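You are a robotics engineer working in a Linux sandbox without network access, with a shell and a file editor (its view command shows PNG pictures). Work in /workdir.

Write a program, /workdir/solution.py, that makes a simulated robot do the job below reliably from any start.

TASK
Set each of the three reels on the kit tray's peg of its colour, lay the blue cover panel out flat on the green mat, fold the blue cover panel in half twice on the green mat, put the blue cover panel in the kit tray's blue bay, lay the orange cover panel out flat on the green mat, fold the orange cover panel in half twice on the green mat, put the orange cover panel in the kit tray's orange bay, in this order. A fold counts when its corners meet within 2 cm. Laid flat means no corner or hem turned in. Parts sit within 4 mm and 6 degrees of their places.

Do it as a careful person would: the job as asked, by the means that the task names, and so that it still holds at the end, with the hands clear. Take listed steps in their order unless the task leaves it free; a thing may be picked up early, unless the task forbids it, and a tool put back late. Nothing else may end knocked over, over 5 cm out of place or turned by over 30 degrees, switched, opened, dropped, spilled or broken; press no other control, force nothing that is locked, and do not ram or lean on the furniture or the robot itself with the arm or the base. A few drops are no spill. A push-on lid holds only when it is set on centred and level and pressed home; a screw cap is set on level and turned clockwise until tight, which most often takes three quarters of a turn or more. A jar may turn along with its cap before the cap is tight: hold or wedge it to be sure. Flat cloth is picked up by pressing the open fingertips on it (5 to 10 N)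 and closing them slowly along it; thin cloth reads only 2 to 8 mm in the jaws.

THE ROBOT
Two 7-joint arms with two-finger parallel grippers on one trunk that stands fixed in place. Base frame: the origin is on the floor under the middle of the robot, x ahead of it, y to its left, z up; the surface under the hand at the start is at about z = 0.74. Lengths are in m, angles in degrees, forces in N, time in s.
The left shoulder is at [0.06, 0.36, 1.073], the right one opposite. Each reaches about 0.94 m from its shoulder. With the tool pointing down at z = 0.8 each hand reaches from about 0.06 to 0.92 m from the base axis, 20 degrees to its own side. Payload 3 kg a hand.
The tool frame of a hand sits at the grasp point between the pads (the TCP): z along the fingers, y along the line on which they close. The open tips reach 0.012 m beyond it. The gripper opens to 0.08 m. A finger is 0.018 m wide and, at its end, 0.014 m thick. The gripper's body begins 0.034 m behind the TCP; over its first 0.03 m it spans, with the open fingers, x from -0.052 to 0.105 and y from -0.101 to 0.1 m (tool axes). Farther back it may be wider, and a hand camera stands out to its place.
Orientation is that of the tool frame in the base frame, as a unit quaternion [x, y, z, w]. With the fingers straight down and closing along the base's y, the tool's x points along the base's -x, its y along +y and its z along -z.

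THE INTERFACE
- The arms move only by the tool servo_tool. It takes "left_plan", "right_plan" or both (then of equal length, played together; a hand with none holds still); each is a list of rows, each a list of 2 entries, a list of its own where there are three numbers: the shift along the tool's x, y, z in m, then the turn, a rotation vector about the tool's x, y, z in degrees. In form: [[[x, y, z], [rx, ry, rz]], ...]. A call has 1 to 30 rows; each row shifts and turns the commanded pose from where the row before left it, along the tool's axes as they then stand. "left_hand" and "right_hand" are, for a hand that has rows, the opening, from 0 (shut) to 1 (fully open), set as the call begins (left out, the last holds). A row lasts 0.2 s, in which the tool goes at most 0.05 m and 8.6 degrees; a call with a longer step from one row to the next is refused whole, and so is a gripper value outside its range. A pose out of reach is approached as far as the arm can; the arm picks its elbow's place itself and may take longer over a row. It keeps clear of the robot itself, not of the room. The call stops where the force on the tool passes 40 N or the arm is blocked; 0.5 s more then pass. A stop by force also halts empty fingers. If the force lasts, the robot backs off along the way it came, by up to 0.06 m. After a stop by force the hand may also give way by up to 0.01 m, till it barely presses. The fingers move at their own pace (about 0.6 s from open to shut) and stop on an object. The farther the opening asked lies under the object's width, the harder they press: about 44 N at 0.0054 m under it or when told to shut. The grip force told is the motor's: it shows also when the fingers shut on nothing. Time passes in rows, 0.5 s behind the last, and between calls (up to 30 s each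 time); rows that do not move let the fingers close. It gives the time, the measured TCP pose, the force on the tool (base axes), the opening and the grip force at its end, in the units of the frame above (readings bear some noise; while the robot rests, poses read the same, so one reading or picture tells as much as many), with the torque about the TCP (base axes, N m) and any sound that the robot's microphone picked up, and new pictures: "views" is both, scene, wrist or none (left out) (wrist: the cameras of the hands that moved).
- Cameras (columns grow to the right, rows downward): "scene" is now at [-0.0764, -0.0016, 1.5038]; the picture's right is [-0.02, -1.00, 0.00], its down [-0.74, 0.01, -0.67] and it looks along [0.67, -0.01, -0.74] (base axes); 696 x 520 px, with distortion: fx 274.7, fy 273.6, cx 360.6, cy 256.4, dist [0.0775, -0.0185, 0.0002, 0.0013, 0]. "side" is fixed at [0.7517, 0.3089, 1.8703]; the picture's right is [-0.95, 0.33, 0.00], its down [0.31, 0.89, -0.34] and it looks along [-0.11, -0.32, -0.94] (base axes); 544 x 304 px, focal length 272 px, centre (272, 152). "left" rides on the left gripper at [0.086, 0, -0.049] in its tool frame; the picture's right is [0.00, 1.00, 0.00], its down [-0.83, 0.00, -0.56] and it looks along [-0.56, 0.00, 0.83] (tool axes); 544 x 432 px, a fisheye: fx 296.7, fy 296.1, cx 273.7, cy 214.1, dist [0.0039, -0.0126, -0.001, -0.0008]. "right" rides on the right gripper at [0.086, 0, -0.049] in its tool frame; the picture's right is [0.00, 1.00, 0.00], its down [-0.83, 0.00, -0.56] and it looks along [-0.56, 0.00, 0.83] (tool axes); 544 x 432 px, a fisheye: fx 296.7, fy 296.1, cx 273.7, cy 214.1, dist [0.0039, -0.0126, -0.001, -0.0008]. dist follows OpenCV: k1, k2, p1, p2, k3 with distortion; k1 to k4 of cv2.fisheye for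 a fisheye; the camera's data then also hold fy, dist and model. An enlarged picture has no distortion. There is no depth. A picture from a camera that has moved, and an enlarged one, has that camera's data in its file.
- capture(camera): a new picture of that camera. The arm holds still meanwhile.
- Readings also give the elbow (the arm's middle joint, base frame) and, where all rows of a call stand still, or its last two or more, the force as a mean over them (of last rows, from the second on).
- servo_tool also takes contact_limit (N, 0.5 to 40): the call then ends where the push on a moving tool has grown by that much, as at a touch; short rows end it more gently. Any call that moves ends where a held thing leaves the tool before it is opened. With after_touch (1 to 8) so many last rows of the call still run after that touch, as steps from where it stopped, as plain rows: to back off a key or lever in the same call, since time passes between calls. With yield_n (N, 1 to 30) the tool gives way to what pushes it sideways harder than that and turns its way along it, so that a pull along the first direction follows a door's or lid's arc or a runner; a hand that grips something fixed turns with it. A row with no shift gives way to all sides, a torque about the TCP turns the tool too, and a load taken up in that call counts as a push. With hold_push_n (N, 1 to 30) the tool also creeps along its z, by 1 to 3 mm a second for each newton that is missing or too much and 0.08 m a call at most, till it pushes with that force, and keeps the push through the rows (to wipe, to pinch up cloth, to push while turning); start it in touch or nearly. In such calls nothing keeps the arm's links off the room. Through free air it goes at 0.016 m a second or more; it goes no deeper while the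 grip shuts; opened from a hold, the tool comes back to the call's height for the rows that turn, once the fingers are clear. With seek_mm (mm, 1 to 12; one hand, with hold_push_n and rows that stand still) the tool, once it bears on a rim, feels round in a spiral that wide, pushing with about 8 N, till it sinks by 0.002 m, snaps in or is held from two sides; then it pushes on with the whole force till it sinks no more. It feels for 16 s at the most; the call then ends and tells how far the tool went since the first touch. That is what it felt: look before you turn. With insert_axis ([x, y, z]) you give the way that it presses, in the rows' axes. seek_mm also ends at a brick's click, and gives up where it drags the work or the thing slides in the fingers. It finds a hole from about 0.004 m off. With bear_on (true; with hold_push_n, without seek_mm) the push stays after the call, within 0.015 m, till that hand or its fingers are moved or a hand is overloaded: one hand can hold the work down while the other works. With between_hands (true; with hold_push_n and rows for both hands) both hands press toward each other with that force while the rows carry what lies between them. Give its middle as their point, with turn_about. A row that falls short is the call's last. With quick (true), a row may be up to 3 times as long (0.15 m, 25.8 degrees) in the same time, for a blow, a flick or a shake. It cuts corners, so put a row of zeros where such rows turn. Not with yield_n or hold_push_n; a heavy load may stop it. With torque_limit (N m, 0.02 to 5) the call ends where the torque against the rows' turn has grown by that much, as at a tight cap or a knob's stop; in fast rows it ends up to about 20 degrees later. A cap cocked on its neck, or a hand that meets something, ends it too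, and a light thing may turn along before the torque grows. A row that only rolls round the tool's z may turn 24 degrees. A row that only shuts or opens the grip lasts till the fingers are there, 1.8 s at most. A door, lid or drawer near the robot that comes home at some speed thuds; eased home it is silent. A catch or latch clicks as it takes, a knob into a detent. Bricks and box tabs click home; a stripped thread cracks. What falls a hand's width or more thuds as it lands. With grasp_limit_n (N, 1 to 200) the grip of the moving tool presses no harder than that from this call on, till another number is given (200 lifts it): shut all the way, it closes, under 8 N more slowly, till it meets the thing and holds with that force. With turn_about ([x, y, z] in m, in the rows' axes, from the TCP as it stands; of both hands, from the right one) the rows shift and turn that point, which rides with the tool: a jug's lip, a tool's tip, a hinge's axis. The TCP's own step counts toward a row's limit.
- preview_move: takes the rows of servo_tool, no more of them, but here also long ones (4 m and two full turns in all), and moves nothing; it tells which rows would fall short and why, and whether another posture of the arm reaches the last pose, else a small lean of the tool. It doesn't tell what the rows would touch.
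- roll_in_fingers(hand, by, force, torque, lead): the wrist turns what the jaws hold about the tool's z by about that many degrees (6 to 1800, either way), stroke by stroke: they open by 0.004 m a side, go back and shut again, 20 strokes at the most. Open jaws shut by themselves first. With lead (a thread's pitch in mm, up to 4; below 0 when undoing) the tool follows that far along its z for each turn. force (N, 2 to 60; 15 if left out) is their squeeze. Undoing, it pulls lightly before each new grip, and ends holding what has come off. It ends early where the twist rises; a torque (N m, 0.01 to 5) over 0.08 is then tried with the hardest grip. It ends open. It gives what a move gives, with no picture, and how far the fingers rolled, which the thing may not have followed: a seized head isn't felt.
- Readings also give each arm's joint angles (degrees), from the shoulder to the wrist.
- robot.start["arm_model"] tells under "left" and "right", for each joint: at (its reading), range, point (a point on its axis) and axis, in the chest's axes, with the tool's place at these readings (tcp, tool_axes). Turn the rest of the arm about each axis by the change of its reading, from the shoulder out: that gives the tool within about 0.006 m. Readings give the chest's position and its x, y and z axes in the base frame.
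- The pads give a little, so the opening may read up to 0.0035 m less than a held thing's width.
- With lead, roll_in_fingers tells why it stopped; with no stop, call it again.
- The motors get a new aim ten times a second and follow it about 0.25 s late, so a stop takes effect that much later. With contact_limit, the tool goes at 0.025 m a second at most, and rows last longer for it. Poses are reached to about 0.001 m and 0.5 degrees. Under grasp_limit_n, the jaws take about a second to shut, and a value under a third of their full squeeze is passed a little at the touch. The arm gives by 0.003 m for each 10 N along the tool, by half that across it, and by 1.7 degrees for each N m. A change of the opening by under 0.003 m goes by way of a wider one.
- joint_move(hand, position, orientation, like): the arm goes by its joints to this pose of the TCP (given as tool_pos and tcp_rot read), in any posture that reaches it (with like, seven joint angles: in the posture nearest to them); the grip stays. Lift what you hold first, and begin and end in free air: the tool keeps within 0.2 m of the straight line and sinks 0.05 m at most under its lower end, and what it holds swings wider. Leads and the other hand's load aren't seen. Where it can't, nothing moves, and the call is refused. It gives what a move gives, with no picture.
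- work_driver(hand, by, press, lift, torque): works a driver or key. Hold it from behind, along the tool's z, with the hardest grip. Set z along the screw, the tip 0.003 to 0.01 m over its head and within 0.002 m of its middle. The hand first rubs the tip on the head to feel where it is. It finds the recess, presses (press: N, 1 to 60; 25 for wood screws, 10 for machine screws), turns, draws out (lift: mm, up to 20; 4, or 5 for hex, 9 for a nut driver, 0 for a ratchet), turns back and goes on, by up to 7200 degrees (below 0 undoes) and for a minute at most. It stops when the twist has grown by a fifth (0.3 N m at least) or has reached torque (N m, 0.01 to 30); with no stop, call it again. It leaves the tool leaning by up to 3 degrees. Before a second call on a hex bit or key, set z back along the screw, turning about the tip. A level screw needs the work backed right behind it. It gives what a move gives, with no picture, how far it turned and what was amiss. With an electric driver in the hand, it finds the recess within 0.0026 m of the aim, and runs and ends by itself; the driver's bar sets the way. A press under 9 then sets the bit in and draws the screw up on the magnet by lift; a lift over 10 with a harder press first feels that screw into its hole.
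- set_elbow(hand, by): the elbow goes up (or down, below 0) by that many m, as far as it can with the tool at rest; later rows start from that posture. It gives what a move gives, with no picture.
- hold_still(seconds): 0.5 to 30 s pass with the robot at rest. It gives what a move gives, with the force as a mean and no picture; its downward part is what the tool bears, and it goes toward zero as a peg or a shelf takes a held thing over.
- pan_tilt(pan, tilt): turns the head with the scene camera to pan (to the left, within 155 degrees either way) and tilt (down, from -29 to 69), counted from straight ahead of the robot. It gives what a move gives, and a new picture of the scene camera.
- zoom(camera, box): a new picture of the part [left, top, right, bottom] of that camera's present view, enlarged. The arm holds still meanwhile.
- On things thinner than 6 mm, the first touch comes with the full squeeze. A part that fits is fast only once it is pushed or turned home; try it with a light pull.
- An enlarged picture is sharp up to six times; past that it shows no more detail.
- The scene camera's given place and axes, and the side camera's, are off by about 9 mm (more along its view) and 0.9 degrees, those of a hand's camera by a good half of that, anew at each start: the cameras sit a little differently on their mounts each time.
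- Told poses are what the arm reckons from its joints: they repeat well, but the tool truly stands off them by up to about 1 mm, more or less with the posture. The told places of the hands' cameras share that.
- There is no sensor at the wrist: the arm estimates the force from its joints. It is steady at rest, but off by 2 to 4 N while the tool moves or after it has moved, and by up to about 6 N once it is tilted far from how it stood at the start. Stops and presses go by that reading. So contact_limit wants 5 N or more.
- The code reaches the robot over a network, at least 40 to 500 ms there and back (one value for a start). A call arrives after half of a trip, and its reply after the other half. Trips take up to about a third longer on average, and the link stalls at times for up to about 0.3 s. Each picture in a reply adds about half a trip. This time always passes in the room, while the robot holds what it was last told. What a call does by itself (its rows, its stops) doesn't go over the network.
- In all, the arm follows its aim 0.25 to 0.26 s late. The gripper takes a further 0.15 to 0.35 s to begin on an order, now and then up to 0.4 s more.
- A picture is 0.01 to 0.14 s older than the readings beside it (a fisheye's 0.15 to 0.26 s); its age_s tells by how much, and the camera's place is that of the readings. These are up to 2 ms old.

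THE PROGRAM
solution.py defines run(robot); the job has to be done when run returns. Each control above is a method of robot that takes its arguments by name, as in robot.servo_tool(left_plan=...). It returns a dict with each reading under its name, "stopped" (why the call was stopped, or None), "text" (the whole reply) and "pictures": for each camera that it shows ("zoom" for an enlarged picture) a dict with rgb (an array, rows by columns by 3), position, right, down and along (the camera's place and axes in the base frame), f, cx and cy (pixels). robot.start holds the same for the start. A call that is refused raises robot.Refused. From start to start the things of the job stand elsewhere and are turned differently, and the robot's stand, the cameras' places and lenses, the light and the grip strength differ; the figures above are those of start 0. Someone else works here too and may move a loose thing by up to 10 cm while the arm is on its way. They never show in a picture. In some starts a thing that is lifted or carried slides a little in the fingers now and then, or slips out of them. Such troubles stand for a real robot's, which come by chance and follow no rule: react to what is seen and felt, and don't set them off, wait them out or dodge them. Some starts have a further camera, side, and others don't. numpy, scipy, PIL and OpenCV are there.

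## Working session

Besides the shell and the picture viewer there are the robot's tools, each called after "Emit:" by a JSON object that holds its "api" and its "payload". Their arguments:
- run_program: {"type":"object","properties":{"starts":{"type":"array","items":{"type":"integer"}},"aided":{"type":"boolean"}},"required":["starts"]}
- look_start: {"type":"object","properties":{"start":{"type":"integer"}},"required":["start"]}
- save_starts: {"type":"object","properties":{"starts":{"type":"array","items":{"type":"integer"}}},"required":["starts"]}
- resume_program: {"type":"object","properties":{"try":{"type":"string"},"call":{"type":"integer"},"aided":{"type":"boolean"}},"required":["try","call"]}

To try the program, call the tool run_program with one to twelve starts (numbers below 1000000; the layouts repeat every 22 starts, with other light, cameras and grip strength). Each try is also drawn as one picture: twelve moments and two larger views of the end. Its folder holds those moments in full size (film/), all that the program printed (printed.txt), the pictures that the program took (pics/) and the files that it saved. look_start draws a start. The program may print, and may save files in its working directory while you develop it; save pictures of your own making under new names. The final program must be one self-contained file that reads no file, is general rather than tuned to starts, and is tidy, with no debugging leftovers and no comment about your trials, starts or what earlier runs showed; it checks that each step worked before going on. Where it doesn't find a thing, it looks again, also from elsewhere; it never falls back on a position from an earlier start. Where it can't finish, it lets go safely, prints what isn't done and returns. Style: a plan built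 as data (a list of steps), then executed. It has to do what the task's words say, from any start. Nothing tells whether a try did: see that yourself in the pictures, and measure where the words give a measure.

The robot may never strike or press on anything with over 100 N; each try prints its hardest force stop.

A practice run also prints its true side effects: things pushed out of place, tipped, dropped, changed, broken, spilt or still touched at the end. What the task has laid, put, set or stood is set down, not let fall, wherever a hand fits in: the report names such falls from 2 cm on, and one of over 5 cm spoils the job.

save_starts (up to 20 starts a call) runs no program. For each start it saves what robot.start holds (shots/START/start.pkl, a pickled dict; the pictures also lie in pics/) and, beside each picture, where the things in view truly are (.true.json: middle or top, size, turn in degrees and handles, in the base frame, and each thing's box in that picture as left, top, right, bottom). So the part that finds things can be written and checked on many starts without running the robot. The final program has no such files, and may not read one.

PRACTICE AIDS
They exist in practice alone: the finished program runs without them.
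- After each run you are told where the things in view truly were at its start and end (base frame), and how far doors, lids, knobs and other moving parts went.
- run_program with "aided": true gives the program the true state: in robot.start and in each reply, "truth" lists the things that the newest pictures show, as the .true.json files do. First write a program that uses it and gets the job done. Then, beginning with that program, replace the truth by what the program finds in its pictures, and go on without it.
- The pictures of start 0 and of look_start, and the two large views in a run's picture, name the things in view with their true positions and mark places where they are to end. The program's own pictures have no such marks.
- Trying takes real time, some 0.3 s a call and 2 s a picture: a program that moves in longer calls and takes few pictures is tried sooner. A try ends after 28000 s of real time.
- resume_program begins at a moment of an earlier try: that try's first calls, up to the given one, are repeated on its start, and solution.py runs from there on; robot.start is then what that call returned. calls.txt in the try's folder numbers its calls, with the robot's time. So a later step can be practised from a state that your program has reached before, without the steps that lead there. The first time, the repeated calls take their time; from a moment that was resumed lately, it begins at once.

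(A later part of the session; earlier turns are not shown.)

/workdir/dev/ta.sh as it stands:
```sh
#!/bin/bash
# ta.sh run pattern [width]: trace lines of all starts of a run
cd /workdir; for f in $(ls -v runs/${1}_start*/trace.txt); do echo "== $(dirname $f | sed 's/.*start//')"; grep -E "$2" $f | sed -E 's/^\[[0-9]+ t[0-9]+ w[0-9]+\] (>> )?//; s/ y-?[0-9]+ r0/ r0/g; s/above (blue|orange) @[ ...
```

Emit:
{"api": "run_program", "payload": {"starts": [1,2,7,16,21,13,3,5,8,11,14,18], "aided": true}}

```text
start 1: the program ran to its end; ended at 484 s after 297 calls; force stops 4, the hardest at 40 N; side effects: none; picture: runs/076_start1/film.png
truly, at the start (base frame, m): kit tray middle [0.573, -0.367, 0.777], turned -100.0 degrees; orange thread reel middle [0.483, 0.008, 0.767], turned 112.0 degrees; blue thread reel middle [0.779, -0.116, 0.765], turned -84.0 degrees; elastic reel middle [0.687, -0.154, 0.757], turned 28.0 degrees; blue cover panel middle [0.36, 0.196, 0.739], its own corners [[0.226, 0.366, 0.705], [0.232, 0.026, 0.718], [0.503, 0.03, 0.742], [0.488, 0.371, 0.742]], 100% lying open; green mat top [0.44, -0.135, 0.742], turned -90.0 degrees; kit tray's blue bay top [0.459, -0.348, 0.746], turned -100.0 degrees; orange cover panel middle [0.593, 0.208, 0.741], its own corners [[0.777, 0.072, 0.74], [0.693, 0.402, 0.74], [0.418, 0.341, 0.743], [0.502, 0.011, 0.742]], 100% lying open; kit tray's orange bay top [0.687, -0.386, 0.745], turned -100.0 degrees
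truly, at the end (base frame, m): kit tray middle [0.574, -0.366, 0.777], turned -101.0 degrees; orange thread reel middle [0.559, -0.442, 0.792], turned 103.0 degrees; blue thread reel middle [0.589, -0.29, 0.793], turned -84.0 degrees; elastic reel middle [0.574, -0.366, 0.785], turned 56.0 degrees; blue cover panel middle [0.36, 0.196, 0.739], its own corners [[0.226, 0.366, 0.705], [0.232, 0.026, 0.718], [0.503, 0.03, 0.742], [0.488, 0.371, 0.742]], 100% lying open; green mat top [0.44, -0.135, 0.742], turned -90.0 degrees; kit tray's blue bay top [0.46, -0.344, 0.746], turned -101.0 degrees; orange cover panel middle [0.593, 0.208, 0.741], its own corners [[0.777, 0.072, 0.74], [0.693, 0.402, 0.74], [0.418, 0.341, 0.743], [0.503, 0.011, 0.742]], 100% lying open; kit tray's orange bay top [0.687, -0.387, 0.745], turned -101.0 degrees
fold the blue panel in half again: the left hand fell short of [ 2.55e-01  3.60e-02  7.49e-01 -9.00e+01 -1.30e+01 -1.90e+01]
put the blue panel in its bay: a move was stopped in row 3 (left hand): the arm was blocked (arm near the other arm); the commanded pose is now the measured one

start 2: the program ran to its end; ended at 402 s after 247 calls; force stops 5, the hardest at 40 N; side effects: none; picture: runs/076_start2/film.png
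truly, at the start (base frame, m): kit tray middle [0.556, -0.322, 0.775], turned 68.0 degrees; orange thread reel middle [0.707, -0.012, 0.765], turned -157.0 degrees; blue thread reel middle [0.518, 0.053, 0.767], turned -137.0 degrees; elastic reel middle [0.524, -0.054, 0.759], turned 80.0 degrees; blue cover panel middle [0.36, 0.404, 0.739], its own corners [[0.219, 0.562, 0.695], [0.236, 0.224, 0.735], [0.516, 0.25, 0.744], [0.473, 0.589, 0.741]], 100% lying open; green mat top [0.44, 0.065, 0.742], turned -90.0 degrees; kit tray's blue bay top [0.663, -0.365, 0.744], turned 68.0 degrees; orange cover panel middle [0.611, 0.384, 0.741], its own corners [[0.788, 0.239, 0.74], [0.721, 0.573, 0.74], [0.443, 0.525, 0.742], [0.511, 0.191, 0.742]], 100% lying open; kit tray's orange bay top [0.449, -0.279, 0.744], turned 68.0 degrees
truly, at the end (base frame, m): kit tray middle [0.554, -0.319, 0.775], turned 70.0 degrees; orange thread reel middle [0.581, -0.246, 0.791], turned -159.0 degrees; blue thread reel middle [0.527, -0.392, 0.791], turned -139.0 degrees; elastic reel middle [0.554, -0.319, 0.783], turned 86.0 degrees; blue cover panel middle [0.36, 0.404, 0.739], its own corners [[0.219, 0.562, 0.695], [0.236, 0.224, 0.735], [0.516, 0.25, 0.744], [0.473, 0.589, 0.741]], 100% lying open; green mat top [0.44, 0.065, 0.742], turned -90.0 degrees; kit tray's blue bay top [0.663, -0.36, 0.744], turned 70.0 degrees; orange cover panel middle [0.611, 0.384, 0.741], its own corners [[0.788, 0.239, 0.74], [0.721, 0.573, 0.74], [0.443, 0.525, 0.742], [0.511, 0.191, 0.742]], 100% lying open; kit tray's orange bay top [0.446, -0.279, 0.744], turned 70.0 degrees
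fold the blue panel in half again: the left hand fell short of [ 2.55e-01  5.10e-02  7.49e-01 -9.00e+01 -1.30e+01 -1.90e+01]
put the blue panel in its bay: a move was stopped in row 3 (right hand): the arm was blocked; the commanded pose is now the measured one

start 7: the program ran to its end; ended at 547 s after 272 calls; force stops 8, the hardest at 40 N; side effects: none; picture: runs/076_start7/film.png
truly, at the start (base frame, m): kit tray middle [0.491, -0.407, 0.775], turned 106.0 degrees; orange thread reel middle [0.509, -0.159, 0.767], turned 70.0 degrees; blue thread reel middle [0.547, -0.031, 0.767], turned -47.0 degrees; elastic reel middle [0.657, -0.113, 0.757], turned 174.0 degrees; blue cover panel middle [0.362, 0.304, 0.74], its own corners [[0.224, 0.468, 0.702], [0.232, 0.128, 0.732], [0.512, 0.144, 0.743], [0.482, 0.484, 0.741]], 100% lying open; green mat top [0.44, -0.035, 0.742], turned -90.0 degrees; kit tray's blue bay top [0.602, -0.376, 0.744], turned 106.0 degrees; orange cover panel middle [0.615, 0.27, 0.741], its own corners [[0.791, 0.124, 0.74], [0.726, 0.459, 0.74], [0.448, 0.412, 0.742], [0.513, 0.078, 0.742]], 100% lying open; kit tray's orange bay top [0.38, -0.438, 0.744], turned 106.0 degrees
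truly, at the end (base frame, m): kit tray middle [0.494, -0.409, 0.775], turned 106.0 degrees; orange thread reel middle [0.472, -0.334, 0.791], turned 77.0 degrees; blue thread reel middle [0.516, -0.483, 0.791], turned -49.0 degrees; elastic reel middle [0.494, -0.408, 0.783], turned -179.0 degrees; blue cover panel middle [0.362, 0.304, 0.74], its own corners [[0.224, 0.468, 0.702], [0.232, 0.128, 0.732], [0.512, 0.144, 0.743], [0.482, 0.484, 0.741]], 100% lying open; green mat top [0.44, -0.035, 0.742], turned -90.0 degrees; kit tray's blue bay top [0.605, -0.378, 0.744], turned 106.0 degrees; orange cover panel middle [0.615, 0.27, 0.741], its own corners [[0.791, 0.124, 0.74], [0.726, 0.459, 0.74], [0.448, 0.412, 0.742], [0.513, 0.078, 0.742]], 100% lying open; kit tray's orange bay top [0.383, -0.441, 0.744], turned 106.0 degrees
fold the blue panel in half again: the left hand fell short of [ 2.55e-01  5.10e-02  7.49e-01 -9.00e+01 -1.30e+01 -1.90e+01]

start 16: the program ran to its end; ended at 608 s after 331 calls; force stops 9, the hardest at 40 N; side effects: none; picture: runs/076_start16/film.png
truly, at the start (base frame, m): kit tray middle [0.586, -0.357, 0.775], turned -98.0 degrees; orange thread reel middle [0.76, -0.068, 0.765], turned 114.0 degrees; blue thread reel middle [0.618, -0.146, 0.767], turned -35.0 degrees; elastic reel middle [0.561, 0.019, 0.759], turned -138.0 degrees; blue cover panel middle [0.42, 0.382, 0.74], its own corners [[0.272, 0.552, 0.722], [0.284, 0.211, 0.736], [0.565, 0.217, 0.74], [0.548, 0.558, 0.741]], 100% lying open; green mat top [0.49, 0.015, 0.742], turned -90.0 degrees; kit tray's blue bay top [0.472, -0.34, 0.744], turned -98.0 degrees; orange cover panel middle [0.637, 0.272, 0.741], its own corners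 [[0.771, 0.086, 0.74], [0.792, 0.427, 0.74], [0.511, 0.452, 0.742], [0.491, 0.112, 0.742]], 100% lying open; kit tray's orange bay top [0.7, -0.374, 0.744], turned -98.0 degrees
truly, at the end (base frame, m): kit tray middle [0.585, -0.354, 0.775], turned -96.0 degrees; orange thread reel middle [0.576, -0.432, 0.791], turned 114.0 degrees; blue thread reel middle [0.594, -0.277, 0.791], turned -35.0 degrees; elastic reel middle [0.586, -0.354, 0.783], turned -143.0 degrees; blue cover panel middle [0.42, 0.382, 0.74], its own corners [[0.272, 0.552, 0.722], [0.284, 0.211, 0.736], [0.565, 0.217, 0.74], [0.548, 0.558, 0.741]], 100% lying open; green mat top [0.49, 0.015, 0.742], turned -90.0 degrees; kit tray's blue bay top [0.47, -0.341, 0.744], turned -96.0 degrees; orange cover panel middle [0.637, 0.272, 0.741], its own corners [[0.771, 0.086, 0.74], [0.792, 0.427, 0.74], [0.511, 0.452, 0.742], [0.491, 0.112, 0.742]], 100% lying open; kit tray's orange bay top [0.7, -0.367, 0.744], turned -96.0 degrees
set reel 2 of 3 on its peg: the jaws missed the black reel
set reel 2 of 3 on its peg: a move was stopped in row 10 (right hand): the held thing left the tool; the commanded pose is now the measured one

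start 21: the program ran to its end; ended at 377 s after 213 calls; force stops 5, the hardest at 40 N; side effects: none; picture: runs/076_start21/film.png
truly, at the start (base frame, m): kit tray middle [0.654, -0.374, 0.775], turned -97.0 degrees; orange thread reel middle [0.479, -0.041, 0.767], turned -141.0 degrees; blue thread reel middle [0.444, -0.156, 0.767], turned -84.0 degrees; elastic reel middle [0.747, -0.009, 0.757], turned 157.0 degrees; blue cover panel middle [0.412, 0.35, 0.739], its own corners [[0.269, 0.497, 0.688], [0.299, 0.162, 0.738], [0.577, 0.206, 0.743], [0.514, 0.541, 0.741]], 100% lying open; green mat top [0.49, 0.015, 0.742], turned -90.0 degrees; kit tray's blue bay top [0.539, -0.359, 0.744], turned -97.0 degrees; orange cover panel middle [0.685, 0.273, 0.741], its own corners [[0.757, 0.055, 0.74], [0.88, 0.374, 0.74], [0.62, 0.482, 0.741], [0.497, 0.165, 0.742]], 100% lying open; kit tray's orange bay top [0.768, -0.388, 0.744], turned -97.0 degrees
truly, at the end (base frame, m): kit tray middle [0.654, -0.374, 0.775], turned -97.0 degrees; orange thread reel middle [0.645, -0.451, 0.791], turned -141.0 degrees; blue thread reel middle [0.594, -0.292, 0.762], turned -106.0 degrees; elastic reel middle [0.747, -0.009, 0.757], turned 157.0 degrees; blue cover panel middle [0.412, 0.35, 0.739], its own corners [[0.269, 0.497, 0.688], [0.299, 0.162, 0.738], [0.577, 0.206, 0.743], [0.514, 0.541, 0.741]], 100% lying open; green mat top [0.49, 0.015, 0.742], turned -90.0 degrees; kit tray's blue bay top [0.539, -0.359, 0.744], turned -97.0 degrees; orange cover panel middle [0.685, 0.273, 0.741], its own corners [[0.757, 0.055, 0.74], [0.88, 0.374, 0.74], [0.62, 0.482, 0.741], [0.497, 0.165, 0.742]], 100% lying open; kit tray's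 orange bay top [0.768, -0.388, 0.744], turned -97.0 degrees
set reel 1 of 3 on its peg: a move was stopped in row 1 (right hand): the held thing left the tool; the commanded pose is now the measured one
set reel 2 of 3 on its peg: the jaws missed the blue reel
set reel 2 of 3 on its peg: the hand met something on its way to the blue reel
set reel 2 of 3 on its peg: the hand met something on its way to the blue reel
set reel 2 of 3 on its peg: the hand met something on its way to the blue reel
set reel 3 of 3 on its peg: the hand met something on its way to the blue reel
set reel 3 of 3 on its peg: the hand met something on its way to the blue reel
set reel 3 of 3 on its peg: the hand met something on its way to the blue reel
set reel 3 of 3 on its peg: the hand met something on its way to the blue reel
make room for the orange panel: the tray does not stand where it is needed
make room for the orange panel: the tray does not stand where it is needed

start 13: the program ran to its end; ended at 403 s after 242 calls; force stops 5, the hardest at 40 N; side effects: none; picture: runs/076_start13/film.png
truly, at the start (base frame, m): kit tray middle [0.541, -0.359, 0.775], turned -80.0 degrees; orange thread reel middle [0.708, 0.066, 0.765], turned 81.0 degrees; blue thread reel middle [0.58, -0.104, 0.767], turned 163.0 degrees; elastic reel middle [0.497, -0.058, 0.759], turned 34.0 degrees; blue cover panel middle [0.406, 0.372, 0.739], its own corners [[0.278, 0.549, 0.709], [0.282, 0.209, 0.705], [0.541, 0.199, 0.744], [0.542, 0.541, 0.741]], 100% lying open; green mat top [0.49, 0.015, 0.742], turned -90.0 degrees; kit tray's blue bay top [0.428, -0.379, 0.744], turned -80.0 degrees; orange cover panel middle [0.696, 0.285, 0.741], its own corners [[0.87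, 0.136, 0.74], [0.81, 0.472, 0.74], [0.531, 0.43, 0.743], [0.592, 0.096, 0.742]], 100% lying open; kit tray's orange bay top [0.655, -0.339, 0.744], turned -80.0 degrees
truly, at the end (base frame, m): kit tray middle [0.544, -0.364, 0.775], turned -78.0 degrees; orange thread reel middle [0.561, -0.441, 0.791], turned 116.0 degrees; blue thread reel middle [0.528, -0.289, 0.791], turned 164.0 degrees; elastic reel middle [0.544, -0.365, 0.783], turned 157.0 degrees; blue cover panel middle [0.406, 0.372, 0.739], its own corners [[0.278, 0.549, 0.709], [0.282, 0.209, 0.705], [0.541, 0.199, 0.744], [0.542, 0.541, 0.741]], 100% lying open; green mat top [0.49, 0.015, 0.742], turned -90.0 degrees; kit tray's blue bay top [0.431, -0.388, 0.744], turned -78.0 degrees; orange cover panel middle [0.696, 0.285, 0.741], its own corners [[0.87, 0.136, 0.74], [0.81, 0.472, 0.74], [0.531, 0.43, 0.743], [0.592, 0.096, 0.742]], 100% lying open; kit tray's orange bay top [0.657, -0.34, 0.744], turned -78.0 degrees
set reel 1 of 3 on its peg: a move was stopped in row 7 (right hand): the held thing left the tool; the commanded pose is now the measured one
set reel 3 of 3 on its peg: a move was stopped in row 14 (right hand): the held thing left the tool; the commanded pose is now the measured one

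start 3: the program ran to its end; ended at 457 s after 229 calls; force stops 1, the hardest at 40 N; side effects: none; picture: runs/076_start3/film.png
truly, at the start (base frame, m): kit tray middle [0.55, -0.21, 0.777], turned -4.0 degrees; orange thread reel middle [0.819, -0.009, 0.765], turned -60.0 degrees; blue thread reel middle [0.723, 0.074, 0.765], turned 174.0 degrees; elastic reel middle [0.781, -0.124, 0.757], turned 43.0 degrees; blue cover panel middle [0.46, 0.274, 0.739], its own corners [[0.326, 0.45, 0.714], [0.33, 0.109, 0.714], [0.597, 0.103, 0.742], [0.594, 0.445, 0.742]], 100% lying open; green mat top [0.54, -0.035, 0.742], turned -90.0 degrees; kit tray's blue bay top [0.542, -0.325, 0.746], turned -4.0 degrees; orange cover panel middle [0.687, 0.26, 0.741], its own corners [[0.863, 0.114, 0.74], [0.798, 0.449, 0.74], [0.52, 0.402, 0.743], [0.585, 0.068, 0.742]], 100% lying open; kit tray's orange bay top [0.557, -0.094, 0.746], turned -4.0 degrees
truly, at the end (base frame, m): kit tray middle [0.551, -0.209, 0.777], turned -3.0 degrees; orange thread reel middle [0.628, -0.213, 0.793], turned -55.0 degrees; blue thread reel middle [0.473, -0.205, 0.793], turned 178.0 degrees; elastic reel middle [0.551, -0.209, 0.785], turned 8.0 degrees; blue cover panel middle [0.46, 0.274, 0.739], its own corners [[0.326, 0.45, 0.714], [0.33, 0.109, 0.714], [0.597, 0.103, 0.742], [0.594, 0.445, 0.742]], 100% lying open; green mat top [0.54, -0.035, 0.742], turned -90.0 degrees; kit tray's blue bay top [0.545, -0.324, 0.746], turned -3.0 degrees; orange cover panel middle [0.687, 0.26, 0.741], its own corners [[0.863, 0.114, 0.74], [0.798, 0.449, 0.74], [0.52, 0.402, 0.743], [0.585, 0.068, 0.742]], 100% lying open; kit tray's orange bay top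 [0.557, -0.093, 0.746], turned -3.0 degrees
set reel 1 of 3 on its peg: a move was stopped in row 21 (right hand): the arm was blocked (hand on something outside); the commanded pose is now the measured one

start 5: the program ran to its end; ended at 275 s after 156 calls; force stops 0; side effects: none; picture: runs/076_start5/film.png
truly, at the start (base frame, m): kit tray middle [0.591, -0.384, 0.775], turned 96.0 degrees; orange thread reel middle [0.84, -0.034, 0.765], turned -39.0 degrees; blue thread reel middle [0.811, -0.141, 0.765], turned -64.0 degrees; elastic reel middle [0.573, -0.107, 0.759], turned 40.0 degrees; blue cover panel middle [0.472, 0.314, 0.74], its own corners [[0.322, 0.482, 0.723], [0.337, 0.142, 0.737], [0.618, 0.15, 0.744], [0.598, 0.491, 0.741]], 100% lying open; green mat top [0.54, -0.035, 0.742], turned -90.0 degrees; kit tray's blue bay top [0.706, -0.372, 0.744], turned 96.0 degrees; orange cover panel middle [0.741, 0.312, 0.741], its own corners [[0.843, 0.107, 0.74], [0.92, 0.439, 0.74], [0.647, 0.51, 0.741], [0.57, 0.178, 0.741]], 100% lying open; kit tray's orange bay top [0.476, -0.396, 0.744], turned 96.0 degrees
truly, at the end (base frame, m): 
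set reel 2 of 3 on its peg: toppled

start 8: the program ran to its end; ended at 274 s after 154 calls; force stops 0; side effects: none; picture: runs/076_start8/film.png
truly, at the start (base frame, m): kit tray middle [0.598, -0.368, 0.775], turned -91.0 degrees; orange thread reel middle [0.756, -0.038, 0.765], turned -32.0 degrees; blue thread reel middle [0.804, -0.129, 0.765], turned -44.0 degrees; elastic reel middle [0.602, -0.143, 0.759], turned -58.0 degrees; blue cover panel middle [0.476, 0.296, 0.741], its own corners [[0.338, 0.479, 0.739], [0.328, 0.138, 0.728], [0.606, 0.119, 0.742], [0.619, 0.46, 0.741]], 100% lying open; green mat top [0.54, -0.035, 0.742], turned -90.0 degrees; kit tray's blue bay top [0.483, -0.366, 0.744], turned -91.0 degrees; orange cover panel middle [0.737, 0.227, 0.741], its own corners [[0.856, 0.031, 0.74], [0.904, 0.368, 0.74], [0.627, 0.416, 0.741], [0.578, 0.079, 0.742]], 100% lying open; kit tray's orange bay top [0.714, -0.369, 0.744], turned -91.0 degrees
truly, at the end (base frame, m): kit tray middle [0.593, -0.379, 0.775], turned -94.0 degrees; orange thread reel middle [0.589, -0.457, 0.791], turned 11.0 degrees; blue thread reel middle [0.598, -0.301, 0.791], turned -48.0 degrees; elastic reel middle [0.593, -0.379, 0.783], turned -13.0 degrees; blue cover panel middle [0.476, 0.296, 0.741], its own corners [[0.338, 0.479, 0.739], [0.328, 0.138, 0.728], [0.606, 0.119, 0.742], [0.619, 0.46, 0.741]], 100% lying open; green mat top [0.54, -0.035, 0.742], turned -90.0 degrees; kit tray's blue bay top [0.478, -0.372, 0.744], turned -94.0 degrees; orange cover panel middle [0.737, 0.227, 0.741], its own corners [[0.856, 0.031, 0.74], [0.904, 0.368, 0.74], [0.627, 0.416, 0.741], [0.578, 0.079, 0.742]], 100% lying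 open; kit tray's orange bay top [0.709, -0.387, 0.744], turned -94.0 degrees
set reel 1 of 3 on its peg: the jaws missed the black reel
set reel 2 of 3 on its peg: toppled

start 11: the program ran to its end; ended at 185 s after 118 calls; force stops 0; side effects: none; picture: runs/076_start11/film.png
truly, at the start (base frame, m): kit tray middle [0.582, -0.393, 0.775], turned -100.0 degrees; orange thread reel middle [0.435, -0.108, 0.767], turned -1.0 degrees; blue thread reel middle [0.738, -0.027, 0.765], turned -67.0 degrees; elastic reel middle [0.585, -0.076, 0.759], turned -107.0 degrees; blue cover panel middle [0.424, 0.368, 0.74], its own corners [[0.282, 0.547, 0.737], [0.279, 0.206, 0.731], [0.558, 0.194, 0.743], [0.562, 0.535, 0.741]], 100% lying open; green mat top [0.49, 0.015, 0.742], turned -90.0 degrees; kit tray's blue bay top [0.468, -0.373, 0.744], turned -100.0 degrees; orange cover panel middle [0.666, 0.338, 0.741], its own corners [[0.862, 0.22, 0.741], [0.748, 0.541, 0.74], [0.48, 0.454, 0.742], [0.595, 0.133, 0.742]], 100% lying open; kit tray's orange bay top [0.696, -0.413, 0.744], turned -100.0 degrees
truly, at the end (base frame, m): kit tray middle [0.582, -0.394, 0.775], turned -100.0 degrees; orange thread reel middle [0.569, -0.471, 0.791], turned 4.0 degrees; blue thread reel middle [0.596, -0.318, 0.791], turned -166.0 degrees; elastic reel middle [0.582, -0.395, 0.783], turned -100.0 degrees; blue cover panel middle [0.424, 0.368, 0.74], its own corners [[0.282, 0.547, 0.737], [0.279, 0.206, 0.731], [0.558, 0.194, 0.743], [0.562, 0.535, 0.741]], 100% lying open; green mat top [0.49, 0.015, 0.742], turned -90.0 degrees; kit tray's blue bay top [0.468, -0.374, 0.744], turned -100.0 degrees; orange cover panel middle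 [0.666, 0.338, 0.741], its own corners [[0.862, 0.22, 0.741], [0.748, 0.541, 0.74], [0.48, 0.454, 0.742], [0.595, 0.133, 0.742]], 100% lying open; kit tray's orange bay top [0.696, -0.415, 0.744], turned -100.0 degrees
set reel 2 of 3 on its peg: a move was stopped in row 2 (right hand): the arm was blocked (forearm on something outside); the commanded pose is now the measured one
set reel 3 of 3 on its peg: a move was stopped in row 10 (right hand): the held thing left the tool; the commanded pose is now the measured one

start 14: the program ran to its end; ended at 221 s after 113 calls; force stops 0; side effects: none; picture: runs/076_start14/film.png
truly, at the start (base frame, m): kit tray middle [0.602, -0.393, 0.775], turned 93.0 degrees; orange thread reel middle [0.777, -0.067, 0.765], turned -29.0 degrees; blue thread reel middle [0.713, -0.091, 0.765], turned 73.0 degrees; elastic reel middle [0.508, -0.112, 0.759], turned -9.0 degrees; blue cover panel middle [0.42, 0.364, 0.74], its own corners [[0.278, 0.543, 0.733], [0.278, 0.202, 0.725], [0.555, 0.191, 0.744], [0.558, 0.532, 0.742]], 100% lying open; green mat top [0.49, 0.015, 0.742], turned -90.0 degrees; kit tray's blue bay top [0.717, -0.387, 0.744], turned 93.0 degrees; orange cover panel middle [0.695, 0.357, 0.741], its own corners [[0.871, 0.211, 0.74], [0.806, 0.545, 0.74], [0.528, 0.499, 0.743], [0.593, 0.166, 0.742]], 100% lying open; kit tray's orange bay top [0.487, -0.398, 0.744], turned 93.0 degrees
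truly, at the end (base frame, m): kit tray middle [0.605, -0.395, 0.775], turned 94.0 degrees; orange thread reel middle [0.599, -0.317, 0.791], turned -33.0 degrees; blue thread reel middle [0.61, -0.473, 0.791], turned 115.0 degrees; elastic reel middle [0.605, -0.395, 0.783], turned -4.0 degrees; blue cover panel middle [0.42, 0.364, 0.74], its own corners [[0.278, 0.543, 0.733], [0.278, 0.202, 0.725], [0.555, 0.191, 0.744], [0.558, 0.532, 0.742]], 100% lying open; green mat top [0.49, 0.015, 0.742], turned -90.0 degrees; kit tray's blue bay top [0.72, -0.387, 0.744], turned 94.0 degrees; orange cover panel middle [0.695, 0.357, 0.741], its own corners [[0.871, 0.211, 0.74], [0.806, 0.545, 0.74], [0.528, 0.499, 0.743], [0.593, 0.166, 0.742]], 100% lying open; kit tray's orange bay top [0.489, -0.402, 0.744], turned 94.0 degrees
set reel 2 of 3 on its peg: the right hand fell short of [ 6.97000e-01 -9.80000e-02  8.16000e-01  2.02299e+02  5.00000e+01
  0.00000e+00]

start 18: the program ran to its end; ended at 431 s after 243 calls; force stops 2, the hardest at 40 N; side effects: none; picture: runs/076_start18/film.png
truly, at the start (base frame, m): kit tray middle [0.573, -0.461, 0.775], turned 93.0 degrees; orange thread reel middle [0.721, -0.237, 0.765], turned -95.0 degrees; blue thread reel middle [0.789, -0.08, 0.765], turned 156.0 degrees; elastic reel middle [0.707, -0.064, 0.757], turned -94.0 degrees; blue cover panel middle [0.401, 0.231, 0.738], its own corners [[0.272, 0.398, 0.693], [0.281, 0.058, 0.713], [0.547, 0.068, 0.742], [0.524, 0.409, 0.741]], 98% lying open; green mat top [0.49, -0.085, 0.742], turned -90.0 degrees; kit tray's blue bay top [0.688, -0.454, 0.744], turned 93.0 degrees; orange cover panel middle [0.664, 0.266, 0.741], its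 own corners [[0.789, 0.074, 0.74], [0.827, 0.413, 0.74], [0.548, 0.452, 0.741], [0.51, 0.113, 0.743]], 100% lying open; kit tray's orange bay top [0.458, -0.467, 0.744], turned 93.0 degrees
truly, at the end (base frame, m): kit tray middle [0.576, -0.465, 0.775], turned 94.0 degrees; orange thread reel middle [0.571, -0.387, 0.791], turned -101.0 degrees; blue thread reel middle [0.582, -0.543, 0.791], turned 154.0 degrees; elastic reel middle [0.577, -0.465, 0.783], turned -27.0 degrees; blue cover panel middle [0.401, 0.231, 0.738], its own corners [[0.272, 0.398, 0.693], [0.281, 0.058, 0.713], [0.547, 0.068, 0.742], [0.524, 0.409, 0.741]], 98% lying open; green mat top [0.49, -0.085, 0.742], turned -90.0 degrees; kit tray's blue bay top [0.691, -0.457, 0.744], turned 94.0 degrees; orange cover panel middle [0.664, 0.266, 0.741], its own corners [[0.789, 0.074, 0.74], [0.827, 0.413, 0.74], [0.548, 0.452, 0.741], [0.51, 0.113, 0.743]], 100% lying open; kit tray's orange bay top [0.461, -0.473, 0.744], turned 94.0 degrees
set reel 2 of 3 on its peg: toppled
```

```bash
cd /workdir; dev/ta.sh 076 'DRY|MOVE|TROUBLE|lying|stood|stroke|^\S+ \S+ \S+ tray |STOP (shift|_move)|False|SHORT' 150
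```

```text
== 1
stroke -116,-115 turn 0 lag 0
tray 141,-363 -100 goal 140,-360 -100
DRY 0.21 8 r0.56 [(0, 0), (0, 0), (0, 1)] l[21,46,41,119,-67,38,-69]
DRY 0.28 8 r0.56 [(0, 1), (0, 1), (0, 0)] l[22,46,40,119,-66,37,-69]
DRY 0.31 8 r0.56 [(0, 0), (0, 0), (0, 0)] l[21,46,41,119,-67,38,-69]
DRY 0.28 16 r0.56 [(0, 0), (0, 0), (0, 0)] l[22,46,43,120,-78,43,-58]
SHORT _call3 r as the arm can: row 1 (row 1: the arm can't take that pose from this posture; short by 0.011 m and 1.0 degrees) left joints allow a tur
MOVE the left hand fell short of [ 2.55e-01  3.60e-02  7.49e-01 -9.00e+01 -1.30e+01 -1.90e+01] l:-135,210,106 r0.38 F2 w80.1 r:-129,-16,112 r0.33 F-3 
take_hem TROUBLE the left hand fell short of [ 2.55e-01  3.60e-02  7.49e-01 -9.00e+01 -1.30e+01 -1.90e+01] l:-135,210,106 r0.38 F2 w80.1 r:-129,-16,11
== fold the blue panel in half again False elbow-wall 0.38 elbowz 1.36
stroke -116,-115 turn 10 lag 0
tray 82,-250 -90 goal 80,-250 -90
MOVE a move was stopped in row 3 (left hand): the arm was blocked (arm near the other arm); the commanded pose is now the measured one l:-121,190,90 r
press TROUBLE a move was stopped in row 3 (left hand): the arm was blocked (arm near the other arm); the commanded pose is now the measured one l:-121
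== put the blue panel in its bay False elbow-wall 0.39 elbowz 1.36
stroke 116,-115 turn 180 lag 1
tray 53,-295 74 goal 80,-330 90
stroke 116,115 turn 0 lag 16
tray 59,-381 74 goal 60,-380 74
stroke 116,115 turn 94 lag 0
tray 105,-315 163 goal 134,-233 260
stroke -116,115 turn 101 lag 4
tray 122,-207 -111 goal 134,-233 260
stroke 116,-115 turn 26 lag 15
tray 113,-208 -88 goal 134,-233 260
stroke -116,115 turn -14 lag 2
tray 135,-232 -102 goal 134,-233 260
== 2
stroke 0,204 turn -151 lag 0
tray 151,-396 -59 goal 120,-420 -82
stroke -116,115 turn -33 lag 18
tray 114,-393 -87 goal 140,-420 -74
DRY 0.21 8 r0.39 [(0, 1), (0, 1), (0, 0)] l[-21,44,58,148,-95,40,-61]
DRY 0.28 8 r0.39 [(0, 1), (0, 1), (0, 0)] l[-33,61,67,148,-102,57,-64]
DRY 0.31 8 r0.39 [(0, 0), (0, 0), (0, 0)] l[-37,71,69,149,-106,66,-66]
DRY 0.28 16 r0.39 [(0, 0), (0, 0), (0, 0)] l[-31,60,67,150,-110,61,-56]
SHORT _call3 r as the arm can: row 1 (row 1: the arm can't take that pose from this posture; short by 0.008 m and 1.0 degrees) left joints allow a tur
MOVE the left hand fell short of [ 2.55e-01  5.10e-02  7.49e-01 -9.00e+01 -1.30e+01 -1.90e+01] l:-136,26,106 r0.36 F1 w79.6 r:-131,-199,112 r0.34 F0 w
take_hem TROUBLE the left hand fell short of [ 2.55e-01  5.10e-02  7.49e-01 -9.00e+01 -1.30e+01 -1.90e+01] l:-136,26,106 r0.36 F1 w79.6 r:-131,-199,11
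== fold the blue panel in half again False elbow-wall 0.19 elbowz 1.36
MOVE a move was stopped in row 3 (right hand): the arm was blocked; the commanded pose is now the measured one l:-124,-15,37 r0.40 F-0 w38.2 r:-124,-1
press TROUBLE a move was stopped in row 3 (right hand): the arm was blocked; the commanded pose is now the measured one l:-124,-15,37 r0.40 F-0 w38.2 
== put the blue panel in its bay False elbow-wall 0.20 elbowz 1.35
stroke 0,204 turn 181 lag 5
tray 112,-395 74 goal 120,-410 90
stroke -116,115 turn -17 lag 18
tray 115,-386 70 goal 117,-389 68
== 3
MOVE a move was stopped in row 21 (right hand): the arm was blocked (hand on something outside); the commanded pose is now the measured one r:97,-485,
stroke -116,165 turn -86 lag 0
tray -16,-336 -89 goal -20,-330 -90
stroke 0,204 turn 90 lag 0
tray -22,-340 -0 goal -20,-340 90
stroke 116,115 turn 91 lag 1
tray -20,-343 90 goal -20,-340 90
stroke 116,115 turn -47 lag 0
tray -2,-264 43 goal 11,-175 356
stroke -116,-115 turn -47 lag 0
tray 11,-174 -3 goal 11,-175 356
== 5
lying at 63,-98,20 grip 59,-91,22 [301. -20.   0.]
stood blue 51,-95,27
stroke 0,204 turn -186 lag 0
tray 2,-335 -90 goal 0,-340 -90
stroke 0,204 turn 90 lag 0
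tray -2,-339 -1 goal 0,-340 90
stroke 116,115 turn 91 lag 0
tray 3,-342 90 goal 0,-340 90
stroke -116,-165 turn 6 lag 0
tray 55,-352 96 goal 52,-351 96
== 7
stroke 0,-204 turn 87 lag 0
tray 50,-373 -170 goal 60,-370 -82
stroke -116,-115 turn 88 lag 0
tray 63,-370 -82 goal 60,-370 -82
DRY 0.21 8 r0.47 [(0, 1), (0, 1), (0, 1)] l[-4,49,56,134,-86,44,-62]
DRY 0.28 8 r0.47 [(0, 1), (0, 0), (0, 0)] l[-15,65,66,135,-96,60,-62]
DRY 0.31 8 r0.47 [(0, 0), (0, 1), (0, 1)] l[-21,81,72,135,-104,74,-64]
DRY 0.28 16 r0.47 [(0, 0), (0, 0), (0, 0)] l[-13,64,67,136,-103,64,-55]
SHORT _call3 r as the arm can: row 1 (row 1: the arm can't take that pose from this posture; short by 0.008 m and 1.0 degrees) left joints allow a tur
MOVE the left hand fell short of [ 2.55e-01  5.10e-02  7.49e-01 -9.00e+01 -1.30e+01 -1.90e+01] l:-136,125,105 r0.36 F2 w80.0 r:-130,-101,111 r0.34 F1 
take_hem TROUBLE the left hand fell short of [ 2.55e-01  5.10e-02  7.49e-01 -9.00e+01 -1.30e+01 -1.90e+01] l:-136,125,105 r0.36 F2 w80.0 r:-130,-101,1
== fold the blue panel in half again False elbow-wall 0.29 elbowz 1.36
stroke 0,204 turn 94 lag 0
tray 62,-372 12 goal 60,-370 106
stroke 116,115 turn 79 lag 0
tray 84,-351 91 goal 80,-350 90
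stroke 116,-115 turn 15 lag 0
tray 55,-376 106 goal 52,-375 106
== 8
take_reel TROUBLE the jaws missed the black reel r:62,-107,29 r0.58 F-1 w0.0
mount_reel TROUBLE the jaws missed the black reel r:62,-107,29 r0.58 F-1 w0.0
lying at 72,-66,20 grip 62,-70,22 [ 18. -20.   0.]
stood orange 63,-74,27
stroke 0,204 turn 90 lag 0
tray 11,-335 -4 goal 0,-330 90
stroke 116,-115 turn 98 lag 4
tray 3,-340 93 goal 0,-330 90
stroke 116,165 turn -184 lag 0
tray 34,-384 -76 goal 59,-335 269
stroke -116,-165 turn -28 lag 14
tray 55,-346 -93 goal 59,-335 269
== 11
MOVE a move was stopped in row 2 (right hand): the arm was blocked (forearm on something outside); the commanded pose is now the measured one r:90,-16
take_reel TROUBLE a move was stopped in row 2 (right hand): the arm was blocked (forearm on something outside); the commanded pose is now the measured
MOVE a move was stopped in row 10 (right hand): the held thing left the tool; the commanded pose is now the measured one r:192,-156,155 r0.66 F1 w0.0 
mount_reel TROUBLE a move was stopped in row 10 (right hand): the held thing left the tool; the commanded pose is now the measured one r:192,-156,155 
stroke 0,204 turn 189 lag 0
tray 80,-335 90 goal 80,-370 90
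stroke 116,115 turn 85 lag 0
tray 86,-308 175 goal 93,-411 260
stroke -116,115 turn 85 lag 0
tray 93,-412 -100 goal 93,-411 260
== 13
MOVE a move was stopped in row 7 (right hand): the held thing left the tool; the commanded pose is now the measured one r:16,-124,136 r0.51 F2 w0.0 ti
mount_reel TROUBLE a move was stopped in row 7 (right hand): the held thing left the tool; the commanded pose is now the measured one r:16,-124,136 r0
MOVE a move was stopped in row 14 (right hand): the held thing left the tool; the commanded pose is now the measured one  time_s: 115.8 left_tool_pos:
mount_reel TROUBLE a move was stopped in row 14 (right hand): the held thing left the tool; the commanded pose is now the measured one 
lying at 219,-110,18 grip 224,-109,20 [180. -20.   0.]
stood orange 199,-94,25
DRY 0.21 8 r0.46 [(0, 1), (0, 0), (0, 1)] l[-15,48,56,137,-88,42,-69]
DRY 0.28 8 r0.46 [(0, 1), (0, 1), (0, 0)] l[-25,64,66,137,-97,57,-70]
DRY 0.31 8 r0.46 [(0, 0), (0, 0), (0, 1)] l[-31,78,71,138,-104,70,-72]
DRY 0.28 16 r0.46 [(0, 0), (0, 0), (0, 0)] l[-24,63,66,139,-106,61,-62]
stroke 0,204 turn 85 lag 0
tray -16,-366 -16 goal 60,-380 90
stroke 116,165 turn 124 lag 18
tray -14,-390 76 goal 20,-410 90
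stroke 116,165 turn -174 lag 18
tray 37,-357 -68 goal 52,-377 280
stroke -116,115 turn -30 lag 18
tray 55,-382 -78 goal 52,-377 280
== 14
SHORT _call3 as far as the arm can: row 1 (row 1: joint 6 at its end (1 is at the shoulder); short by 0.026 m and 0.0 degrees) right joints allow a tu
MOVE the right hand fell short of [ 6.97000e-01 -9.80000e-02  8.16000e-01  2.02299e+02  5.00000e+01
take_reel TROUBLE the right hand fell short of [ 6.97000e-01 -9.80000e-02  8.16000e-01  2.02299e+02  5.00000e+01
stroke 0,-204 turn 185 lag 0
tray 79,-358 -82 goal 80,-370 -82
stroke 0,204 turn 172 lag 0
tray 80,-338 90 goal 80,-360 90
stroke 116,115 turn 3 lag 1
tray 116,-412 94 goal 114,-410 93
== 16
take_reel TROUBLE the jaws missed the black reel r:70,4,28 r0.63 F-1 w0.0
mount_reel TROUBLE the jaws missed the black reel r:70,4,28 r0.63 F-1 w0.0
MOVE a move was stopped in row 10 (right hand): the held thing left the tool; the commanded pose is now the measured one r:88,-263,147 r0.53 F0 w0.0 t
mount_reel TROUBLE a move was stopped in row 10 (right hand): the held thing left the tool; the commanded pose is now the measured one r:88,-263,147 r
DRY 0.21 8 r0.46 [(0, 1), (0, 1), (0, 1)] l[-14,48,56,137,-88,42,-69]
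DRY 0.28 8 r0.46 [(0, 1), (0, 1), (0, 1)] l[-25,64,66,137,-97,58,-69]
DRY 0.31 8 r0.46 [(0, 0), (0, 1), (0, 0)] l[-31,78,71,138,-104,70,-72]
DRY 0.28 16 r0.46 [(0, 0), (0, 1), (0, 0)] l[-24,63,66,139,-105,61,-62]
stroke -116,115 turn 8 lag 0
tray 80,-359 -91 goal 80,-360 -90
stroke 0,204 turn 181 lag 0
tray 62,-425 66 goal 80,-360 90
stroke 116,115 turn 42 lag 18
tray 21,-411 91 goal 20,-410 90
stroke 116,115 turn 102 lag 17
tray 82,-345 162 goal 97,-374 262
stroke -116,-165 turn 118 lag 18
tray 74,-368 -108 goal 97,-374 262
stroke 116,-115 turn 27 lag 18
tray 97,-372 -96 goal 97,-374 262
== 18
lying at 88,-44,27 grip 92,-46,29 [148. -20.   0.]
SHORT _call3 as far as the arm can: row 1 (row 1: joint 5 at its end (1 is at the shoulder); short by 0.021 m and 0.0 degrees) right joints allow a tu
stood black 71,-44,19
stroke 0,204 turn -200 lag 0
tray 83,-383 -106 goal 80,-380 -106
stroke -116,-115 turn 16 lag 0
tray 21,-313 -91 goal 20,-310 -90
stroke 116,165 turn 91 lag 1
tray 19,-323 -0 goal 20,-330 90
stroke -116,115 turn 72 lag 0
tray 64,-331 71 goal 60,-390 71
stroke 116,115 turn 0 lag 0
tray 57,-392 71 goal 60,-390 71
stroke 116,-115 turn 22 lag 0
tray 87,-382 94 goal 85,-378 93
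== 21
MOVE a move was stopped in row 1 (right hand): the held thing left the tool; the commanded pose is now the measured one  time_s: 40.9 left_tool_pos: [
mount_reel TROUBLE a move was stopped in row 1 (right hand): the held thing left the tool; the commanded pose is now the measured one 
take_reel TROUBLE the jaws missed the blue reel r:151,-279,44 r0.59 F-1 w0.0
mount_reel TROUBLE the jaws missed the blue reel r:151,-279,44 r0.59 F-1 w0.0
lying at 102,-307,22 grip 94,-303,30 [345. -20.   0.]
stand_reel TROUBLE the hand met something on its way to the blue reel r:94,-303,39 r0.53 F1 w79.8
lying at 102,-307,22 grip 93,-303,30 [344. -20.   0.]
stand_reel TROUBLE the hand met something on its way to the blue reel r:93,-302,39 r0.53 F3 w79.8
lying at 102,-307,22 grip 94,-303,30 [345. -20.   0.]
stand_reel TROUBLE the hand met something on its way to the blue reel r:93,-303,39 r0.53 F3 w79.7
== set reel 2 of 3 on its peg False elbow-wall 0.24 elbowz 1.29
lying at 102,-307,22 grip 94,-303,30 [345. -20.   0.]
stand_reel TROUBLE the hand met something on its way to the blue reel r:93,-303,39 r0.53 F2 w79.8
lying at 103,-307,22 grip 94,-303,30 [345. -20.   0.]
stand_reel TROUBLE the hand met something on its way to the blue reel r:94,-303,39 r0.53 F-0 w79.8
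lying at 103,-307,22 grip 94,-303,30 [344. -20.   0.]
stand_reel TROUBLE the hand met something on its way to the blue reel r:94,-303,39 r0.53 F0 w79.8
lying at 103,-307,22 grip 94,-303,30 [345. -20.   0.]
stand_reel TROUBLE the hand met something on its way to the blue reel r:93,-303,39 r0.53 F3 w79.8
== set reel 3 of 3 on its peg False elbow-wall 0.24 elbowz 1.29
DRY 0.21 8 r0.46 [(0, 1), (1, 1), (0, 0)] l[-14,48,56,137,-88,42,-68]
DRY 0.28 8 r0.46 [(0, 0), (0, 0), (0, 1)] l[-26,65,66,137,-98,59,-70]
DRY 0.31 8 r0.46 [(0, 1), (0, 0), (0, 0)] l[-31,78,71,137,-103,70,-72]
DRY 0.28 16 r0.46 [(0, 0), (0, 0), (0, 0)] l[-24,64,66,139,-106,61,-62]
== make room for the orange panel False elbow-wall 0.24 elbowz 1.26
```

```bash
cd /workdir && for s in 1 2 7; do grep -E "MOVE the left" -B4 runs/076_start$s/trace.txt | grep -E "jm|MOVE|REF" | sed -E 's/time_s.*left_joint angles/ ... /; s/left hand out.*\[\(\[/[/' | cut -c1-420; done; grep -E "jm l|risen" runs/076_start16/trace.txt | tail -8 | cut -c1-120;  grep -E "jm l|risen" runs/071_start1/trace.txt | tail -3 | cut -c1-120
```

```text
[186 t295 w340] REFUSED joint_move right joint_move was refused: it found no way there; nothing moved
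[188 t302 w345] jm l [-60, 55, 86, 160, -97, 45, 18] [0.2631, 0.545, 1.2499] err 0,-0,0
[189 t303 w346] MOVE the left hand fell short of [ 2.55e-01  3.60e-02  7.49e-01 -9.00e+01 -1.30e+01 -1.90e+01] l:-135,210,106 y-88 r0.38 F2 w80.1 r:-129,-16,112 y88 r0.33 F-3 w80.1  ... : [-55.0, 54.3, 83.1, 160.3, -102.4, 45.6, 24.3] left_elbow: [0.2769, 0.5282, 1.2499] right_tool_pos: [0.3119, -0.1509, 0.8538] right_tcp_rot: [-0.692, 0.707, 0.013, 0.146] right_ft_force: [0. [([-55.0, 54.3, 83.1, 160.3, -102.4, 45.6
[197 t313 w377] REFUSED joint_move right joint_move was refused: it found no way there; nothing moved
[198 t316 w380] REFUSED joint_move left joint_move was refused: it found no way there; nothing moved
[200 t322 w384] MOVE the left hand fell short of [ 2.55e-01  5.10e-02  7.49e-01 -9.00e+01 -1.30e+01 -1.90e+01] l:-136,26,106 y-88 r0.36 F1 w79.6 r:-131,-199,112 y88 r0.34 F0 w80.0  ... : [-31.3, -27.6, 99.0, 160.7, 97.2, 19.8, -111.0] left_elbow: [-0.033, 0.208, 1.3471] right_tool_pos: [0.3095, -0.1344, 0.8538] right_tcp_rot: [-0.692, 0.706, 0.011, 0.148] right_ft_force: [1.4 [([-31.3, -27.6, 99.0, 160.7, 97.2, 19.8,
[190 t379 w449] REFUSED joint_move right joint_move was refused: it found no way there; nothing moved
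[191 t383 w452] REFUSED joint_move left joint_move was refused: it found no way there; nothing moved
[193 t389 w457] MOVE the left hand fell short of [ 2.55e-01  5.10e-02  7.49e-01 -9.00e+01 -1.30e+01 -1.90e+01] l:-136,125,105 y-88 r0.36 F2 w80.0 r:-130,-101,111 y88 r0.34 F1 w80.0  ... : [54.2, 4.4, 10.6, 158.6, 94.3, -6.0, -119.7] left_elbow: [0.109, 0.2661, 1.382] right_tool_pos: [0.3099, -0.1351, 0.8531] right_tcp_rot: [-0.694, 0.705, 0.011, 0.147] right_ft_force: [1.2, 0 [([54.2, 4.4, 10.6, 158.6, 94.3, -6.0, -1
[182 t304 w340] jm l [-26, -17, 0, 125, 0, 72, -71] [0.0488, 0.3548, 1.3991] err 0,-0,-1
[184 t310 w344] jm l [-36, 59, 85, 141, -82, 65, -76] [0.3301, 0.4551, 1.231] err -0,0,-1
[197 t340 w369] jm l [-26, -17, 0, 125, 0, 72, -71] [0.05, 0.355, 1.3992] err 1,-0,-0
[203 t354 w382] jm l [-62, 54, 83, 156, -93, 43, 9] [0.2567, 0.5519, 1.249] err 0,0,0
[205 t360 w386] >> risen l[-37,58,66,150,-122,48,34] r[-34,42,60,152,-124,33,42]
[220 t389 w409] jm l [-26, -16, 0, 125, 0, 72, -71] [0.0499, 0.3559, 1.3991] err 0,-0,0
[244 t437 w460] jm l [17, 6, 17, 148, 26, 20, -80] [0.1618, 0.3029, 1.3779] err -0,-0,-0
[266 t481 w494] jm l [-25, -17, -1, 125, 0, 72, -71] [0.0491, 0.357, 1.399] err 0,-0,-0
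[126 t210 w403] jm l [49, 20, 13, 127, -22, 32, 79] [0.1661, 0.2111, 1.3441] err -1,-0,0
[137 t235 w474] jm l [-6, -24, -1, 132, 0, 72, -52] [0.005, 0.3551, 1.3949] err -1,-0,0
[144 t248 w488] jm l [25, -8, 34, 165, 48, 15, -76] [0.0621, 0.3081, 1.3948] err 0,0,1
```

```bash
cd /workdir && for s in 1 2 7; do grep -E "MOVE the left" runs/076_start$s/trace.txt | sed -E 's/.*\[\(\[/[/' | cut -c1-220; done; grep -E "MOVE the left" runs/075_start1/trace.txt | sed -E 's/.*\[\(\[/[/'| cut -c1-220; grep -h risen runs/07[1-5]_start{1,2,6,7}/trace.txt 2>/dev/null | cut -c1-120; ls runs/076_start1; grep -n "servo_tool" runs/076_start1/calls.txt | sed -n '/ 30[0-4]\./p' | cut -c1-400 | head -3
```

```text
[-55.0, 54.3, 83.1, 160.3, -102.4, 45.6, 24.3], [0.2769, 0.5282, 1.2499]), ([57.9, -0.9, -39.4, 166.4, -87.9, -8.0, 18.6], [0.1359, -0.338, 1.3901])]
[-31.3, -27.6, 99.0, 160.7, 97.2, 19.8, -111.0], [-0.033, 0.208, 1.3471]), ([67.6, 0.4, -45.3, 164.1, -91.0, -7.8, 25.6], [0.1369, -0.3269, 1.3888])]
[54.2, 4.4, 10.6, 158.6, 94.3, -6.0, -119.7], [0.109, 0.2661, 1.382]), ([68.1, 0.0, -46.0, 165.3, -86.3, -7.5, 20.4], [0.136, -0.3291, 1.389])]
[-13.8, 48.4, 59.8, 152.2, -126.2, 49.4, 62.5], [0.3331, 0.3543, 1.2521]), ([-36.9, -52.6, 126.4, 159.1, 146.3, 28.2, -133.4], [-0.1249, -0.138, 1.226])]
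[125 t209 w457] >> risen l[38,20,12,144,-124,15,78] r[28,14,13,155,-150,16,96]
[150 t243 w555] >> risen l[34,19,16,147,-127,16,80] r[30,15,14,154,-146,16,95]
[164 t271 w548] >> risen l[-40,80,70,157,-130,74,32] r[28,15,15,154,-145,16,94]
calls.txt
film
film.png
log.pkl
my_003__call3.png
my_004__call3.png
my_006__call3.png
my_009__call3.png
my_011__call3.png
my_014__call3.png
my_016__call3.png
my_021__call3.png
my_027__call3.png
my_029__call3.png
my_031__call3.png
my_036__call3.png
my_042__call3.png
my_044__call3.png
my_046__call3.png
my_051__call3.png
my_057__call3.png
my_059__call3.png
my_062__call3.png
my_071__call3.png
my_177__call3.png
my_185__call3.png
my_195__call3.png
my_198__call3.png
my_207__call3.png
my_210__call3.png
my_222__call3.png
my_225__call3.png
my_235__call3.png
my_237__call3.png
my_246__call3.png
my_247__call3.png
my_250__call3.png
my_259__call3.png
my_262__call3.png
my_271__call3.png
my_274__call3.png
my_283__call3.png
my_286__call3.png
my_295__call3.png
pics
printed.txt
solution.py
trace.txt
189:189 302.8 s servo_tool
190:190 303.6 s servo_tool
191:191 304.4 s servo_tool
```

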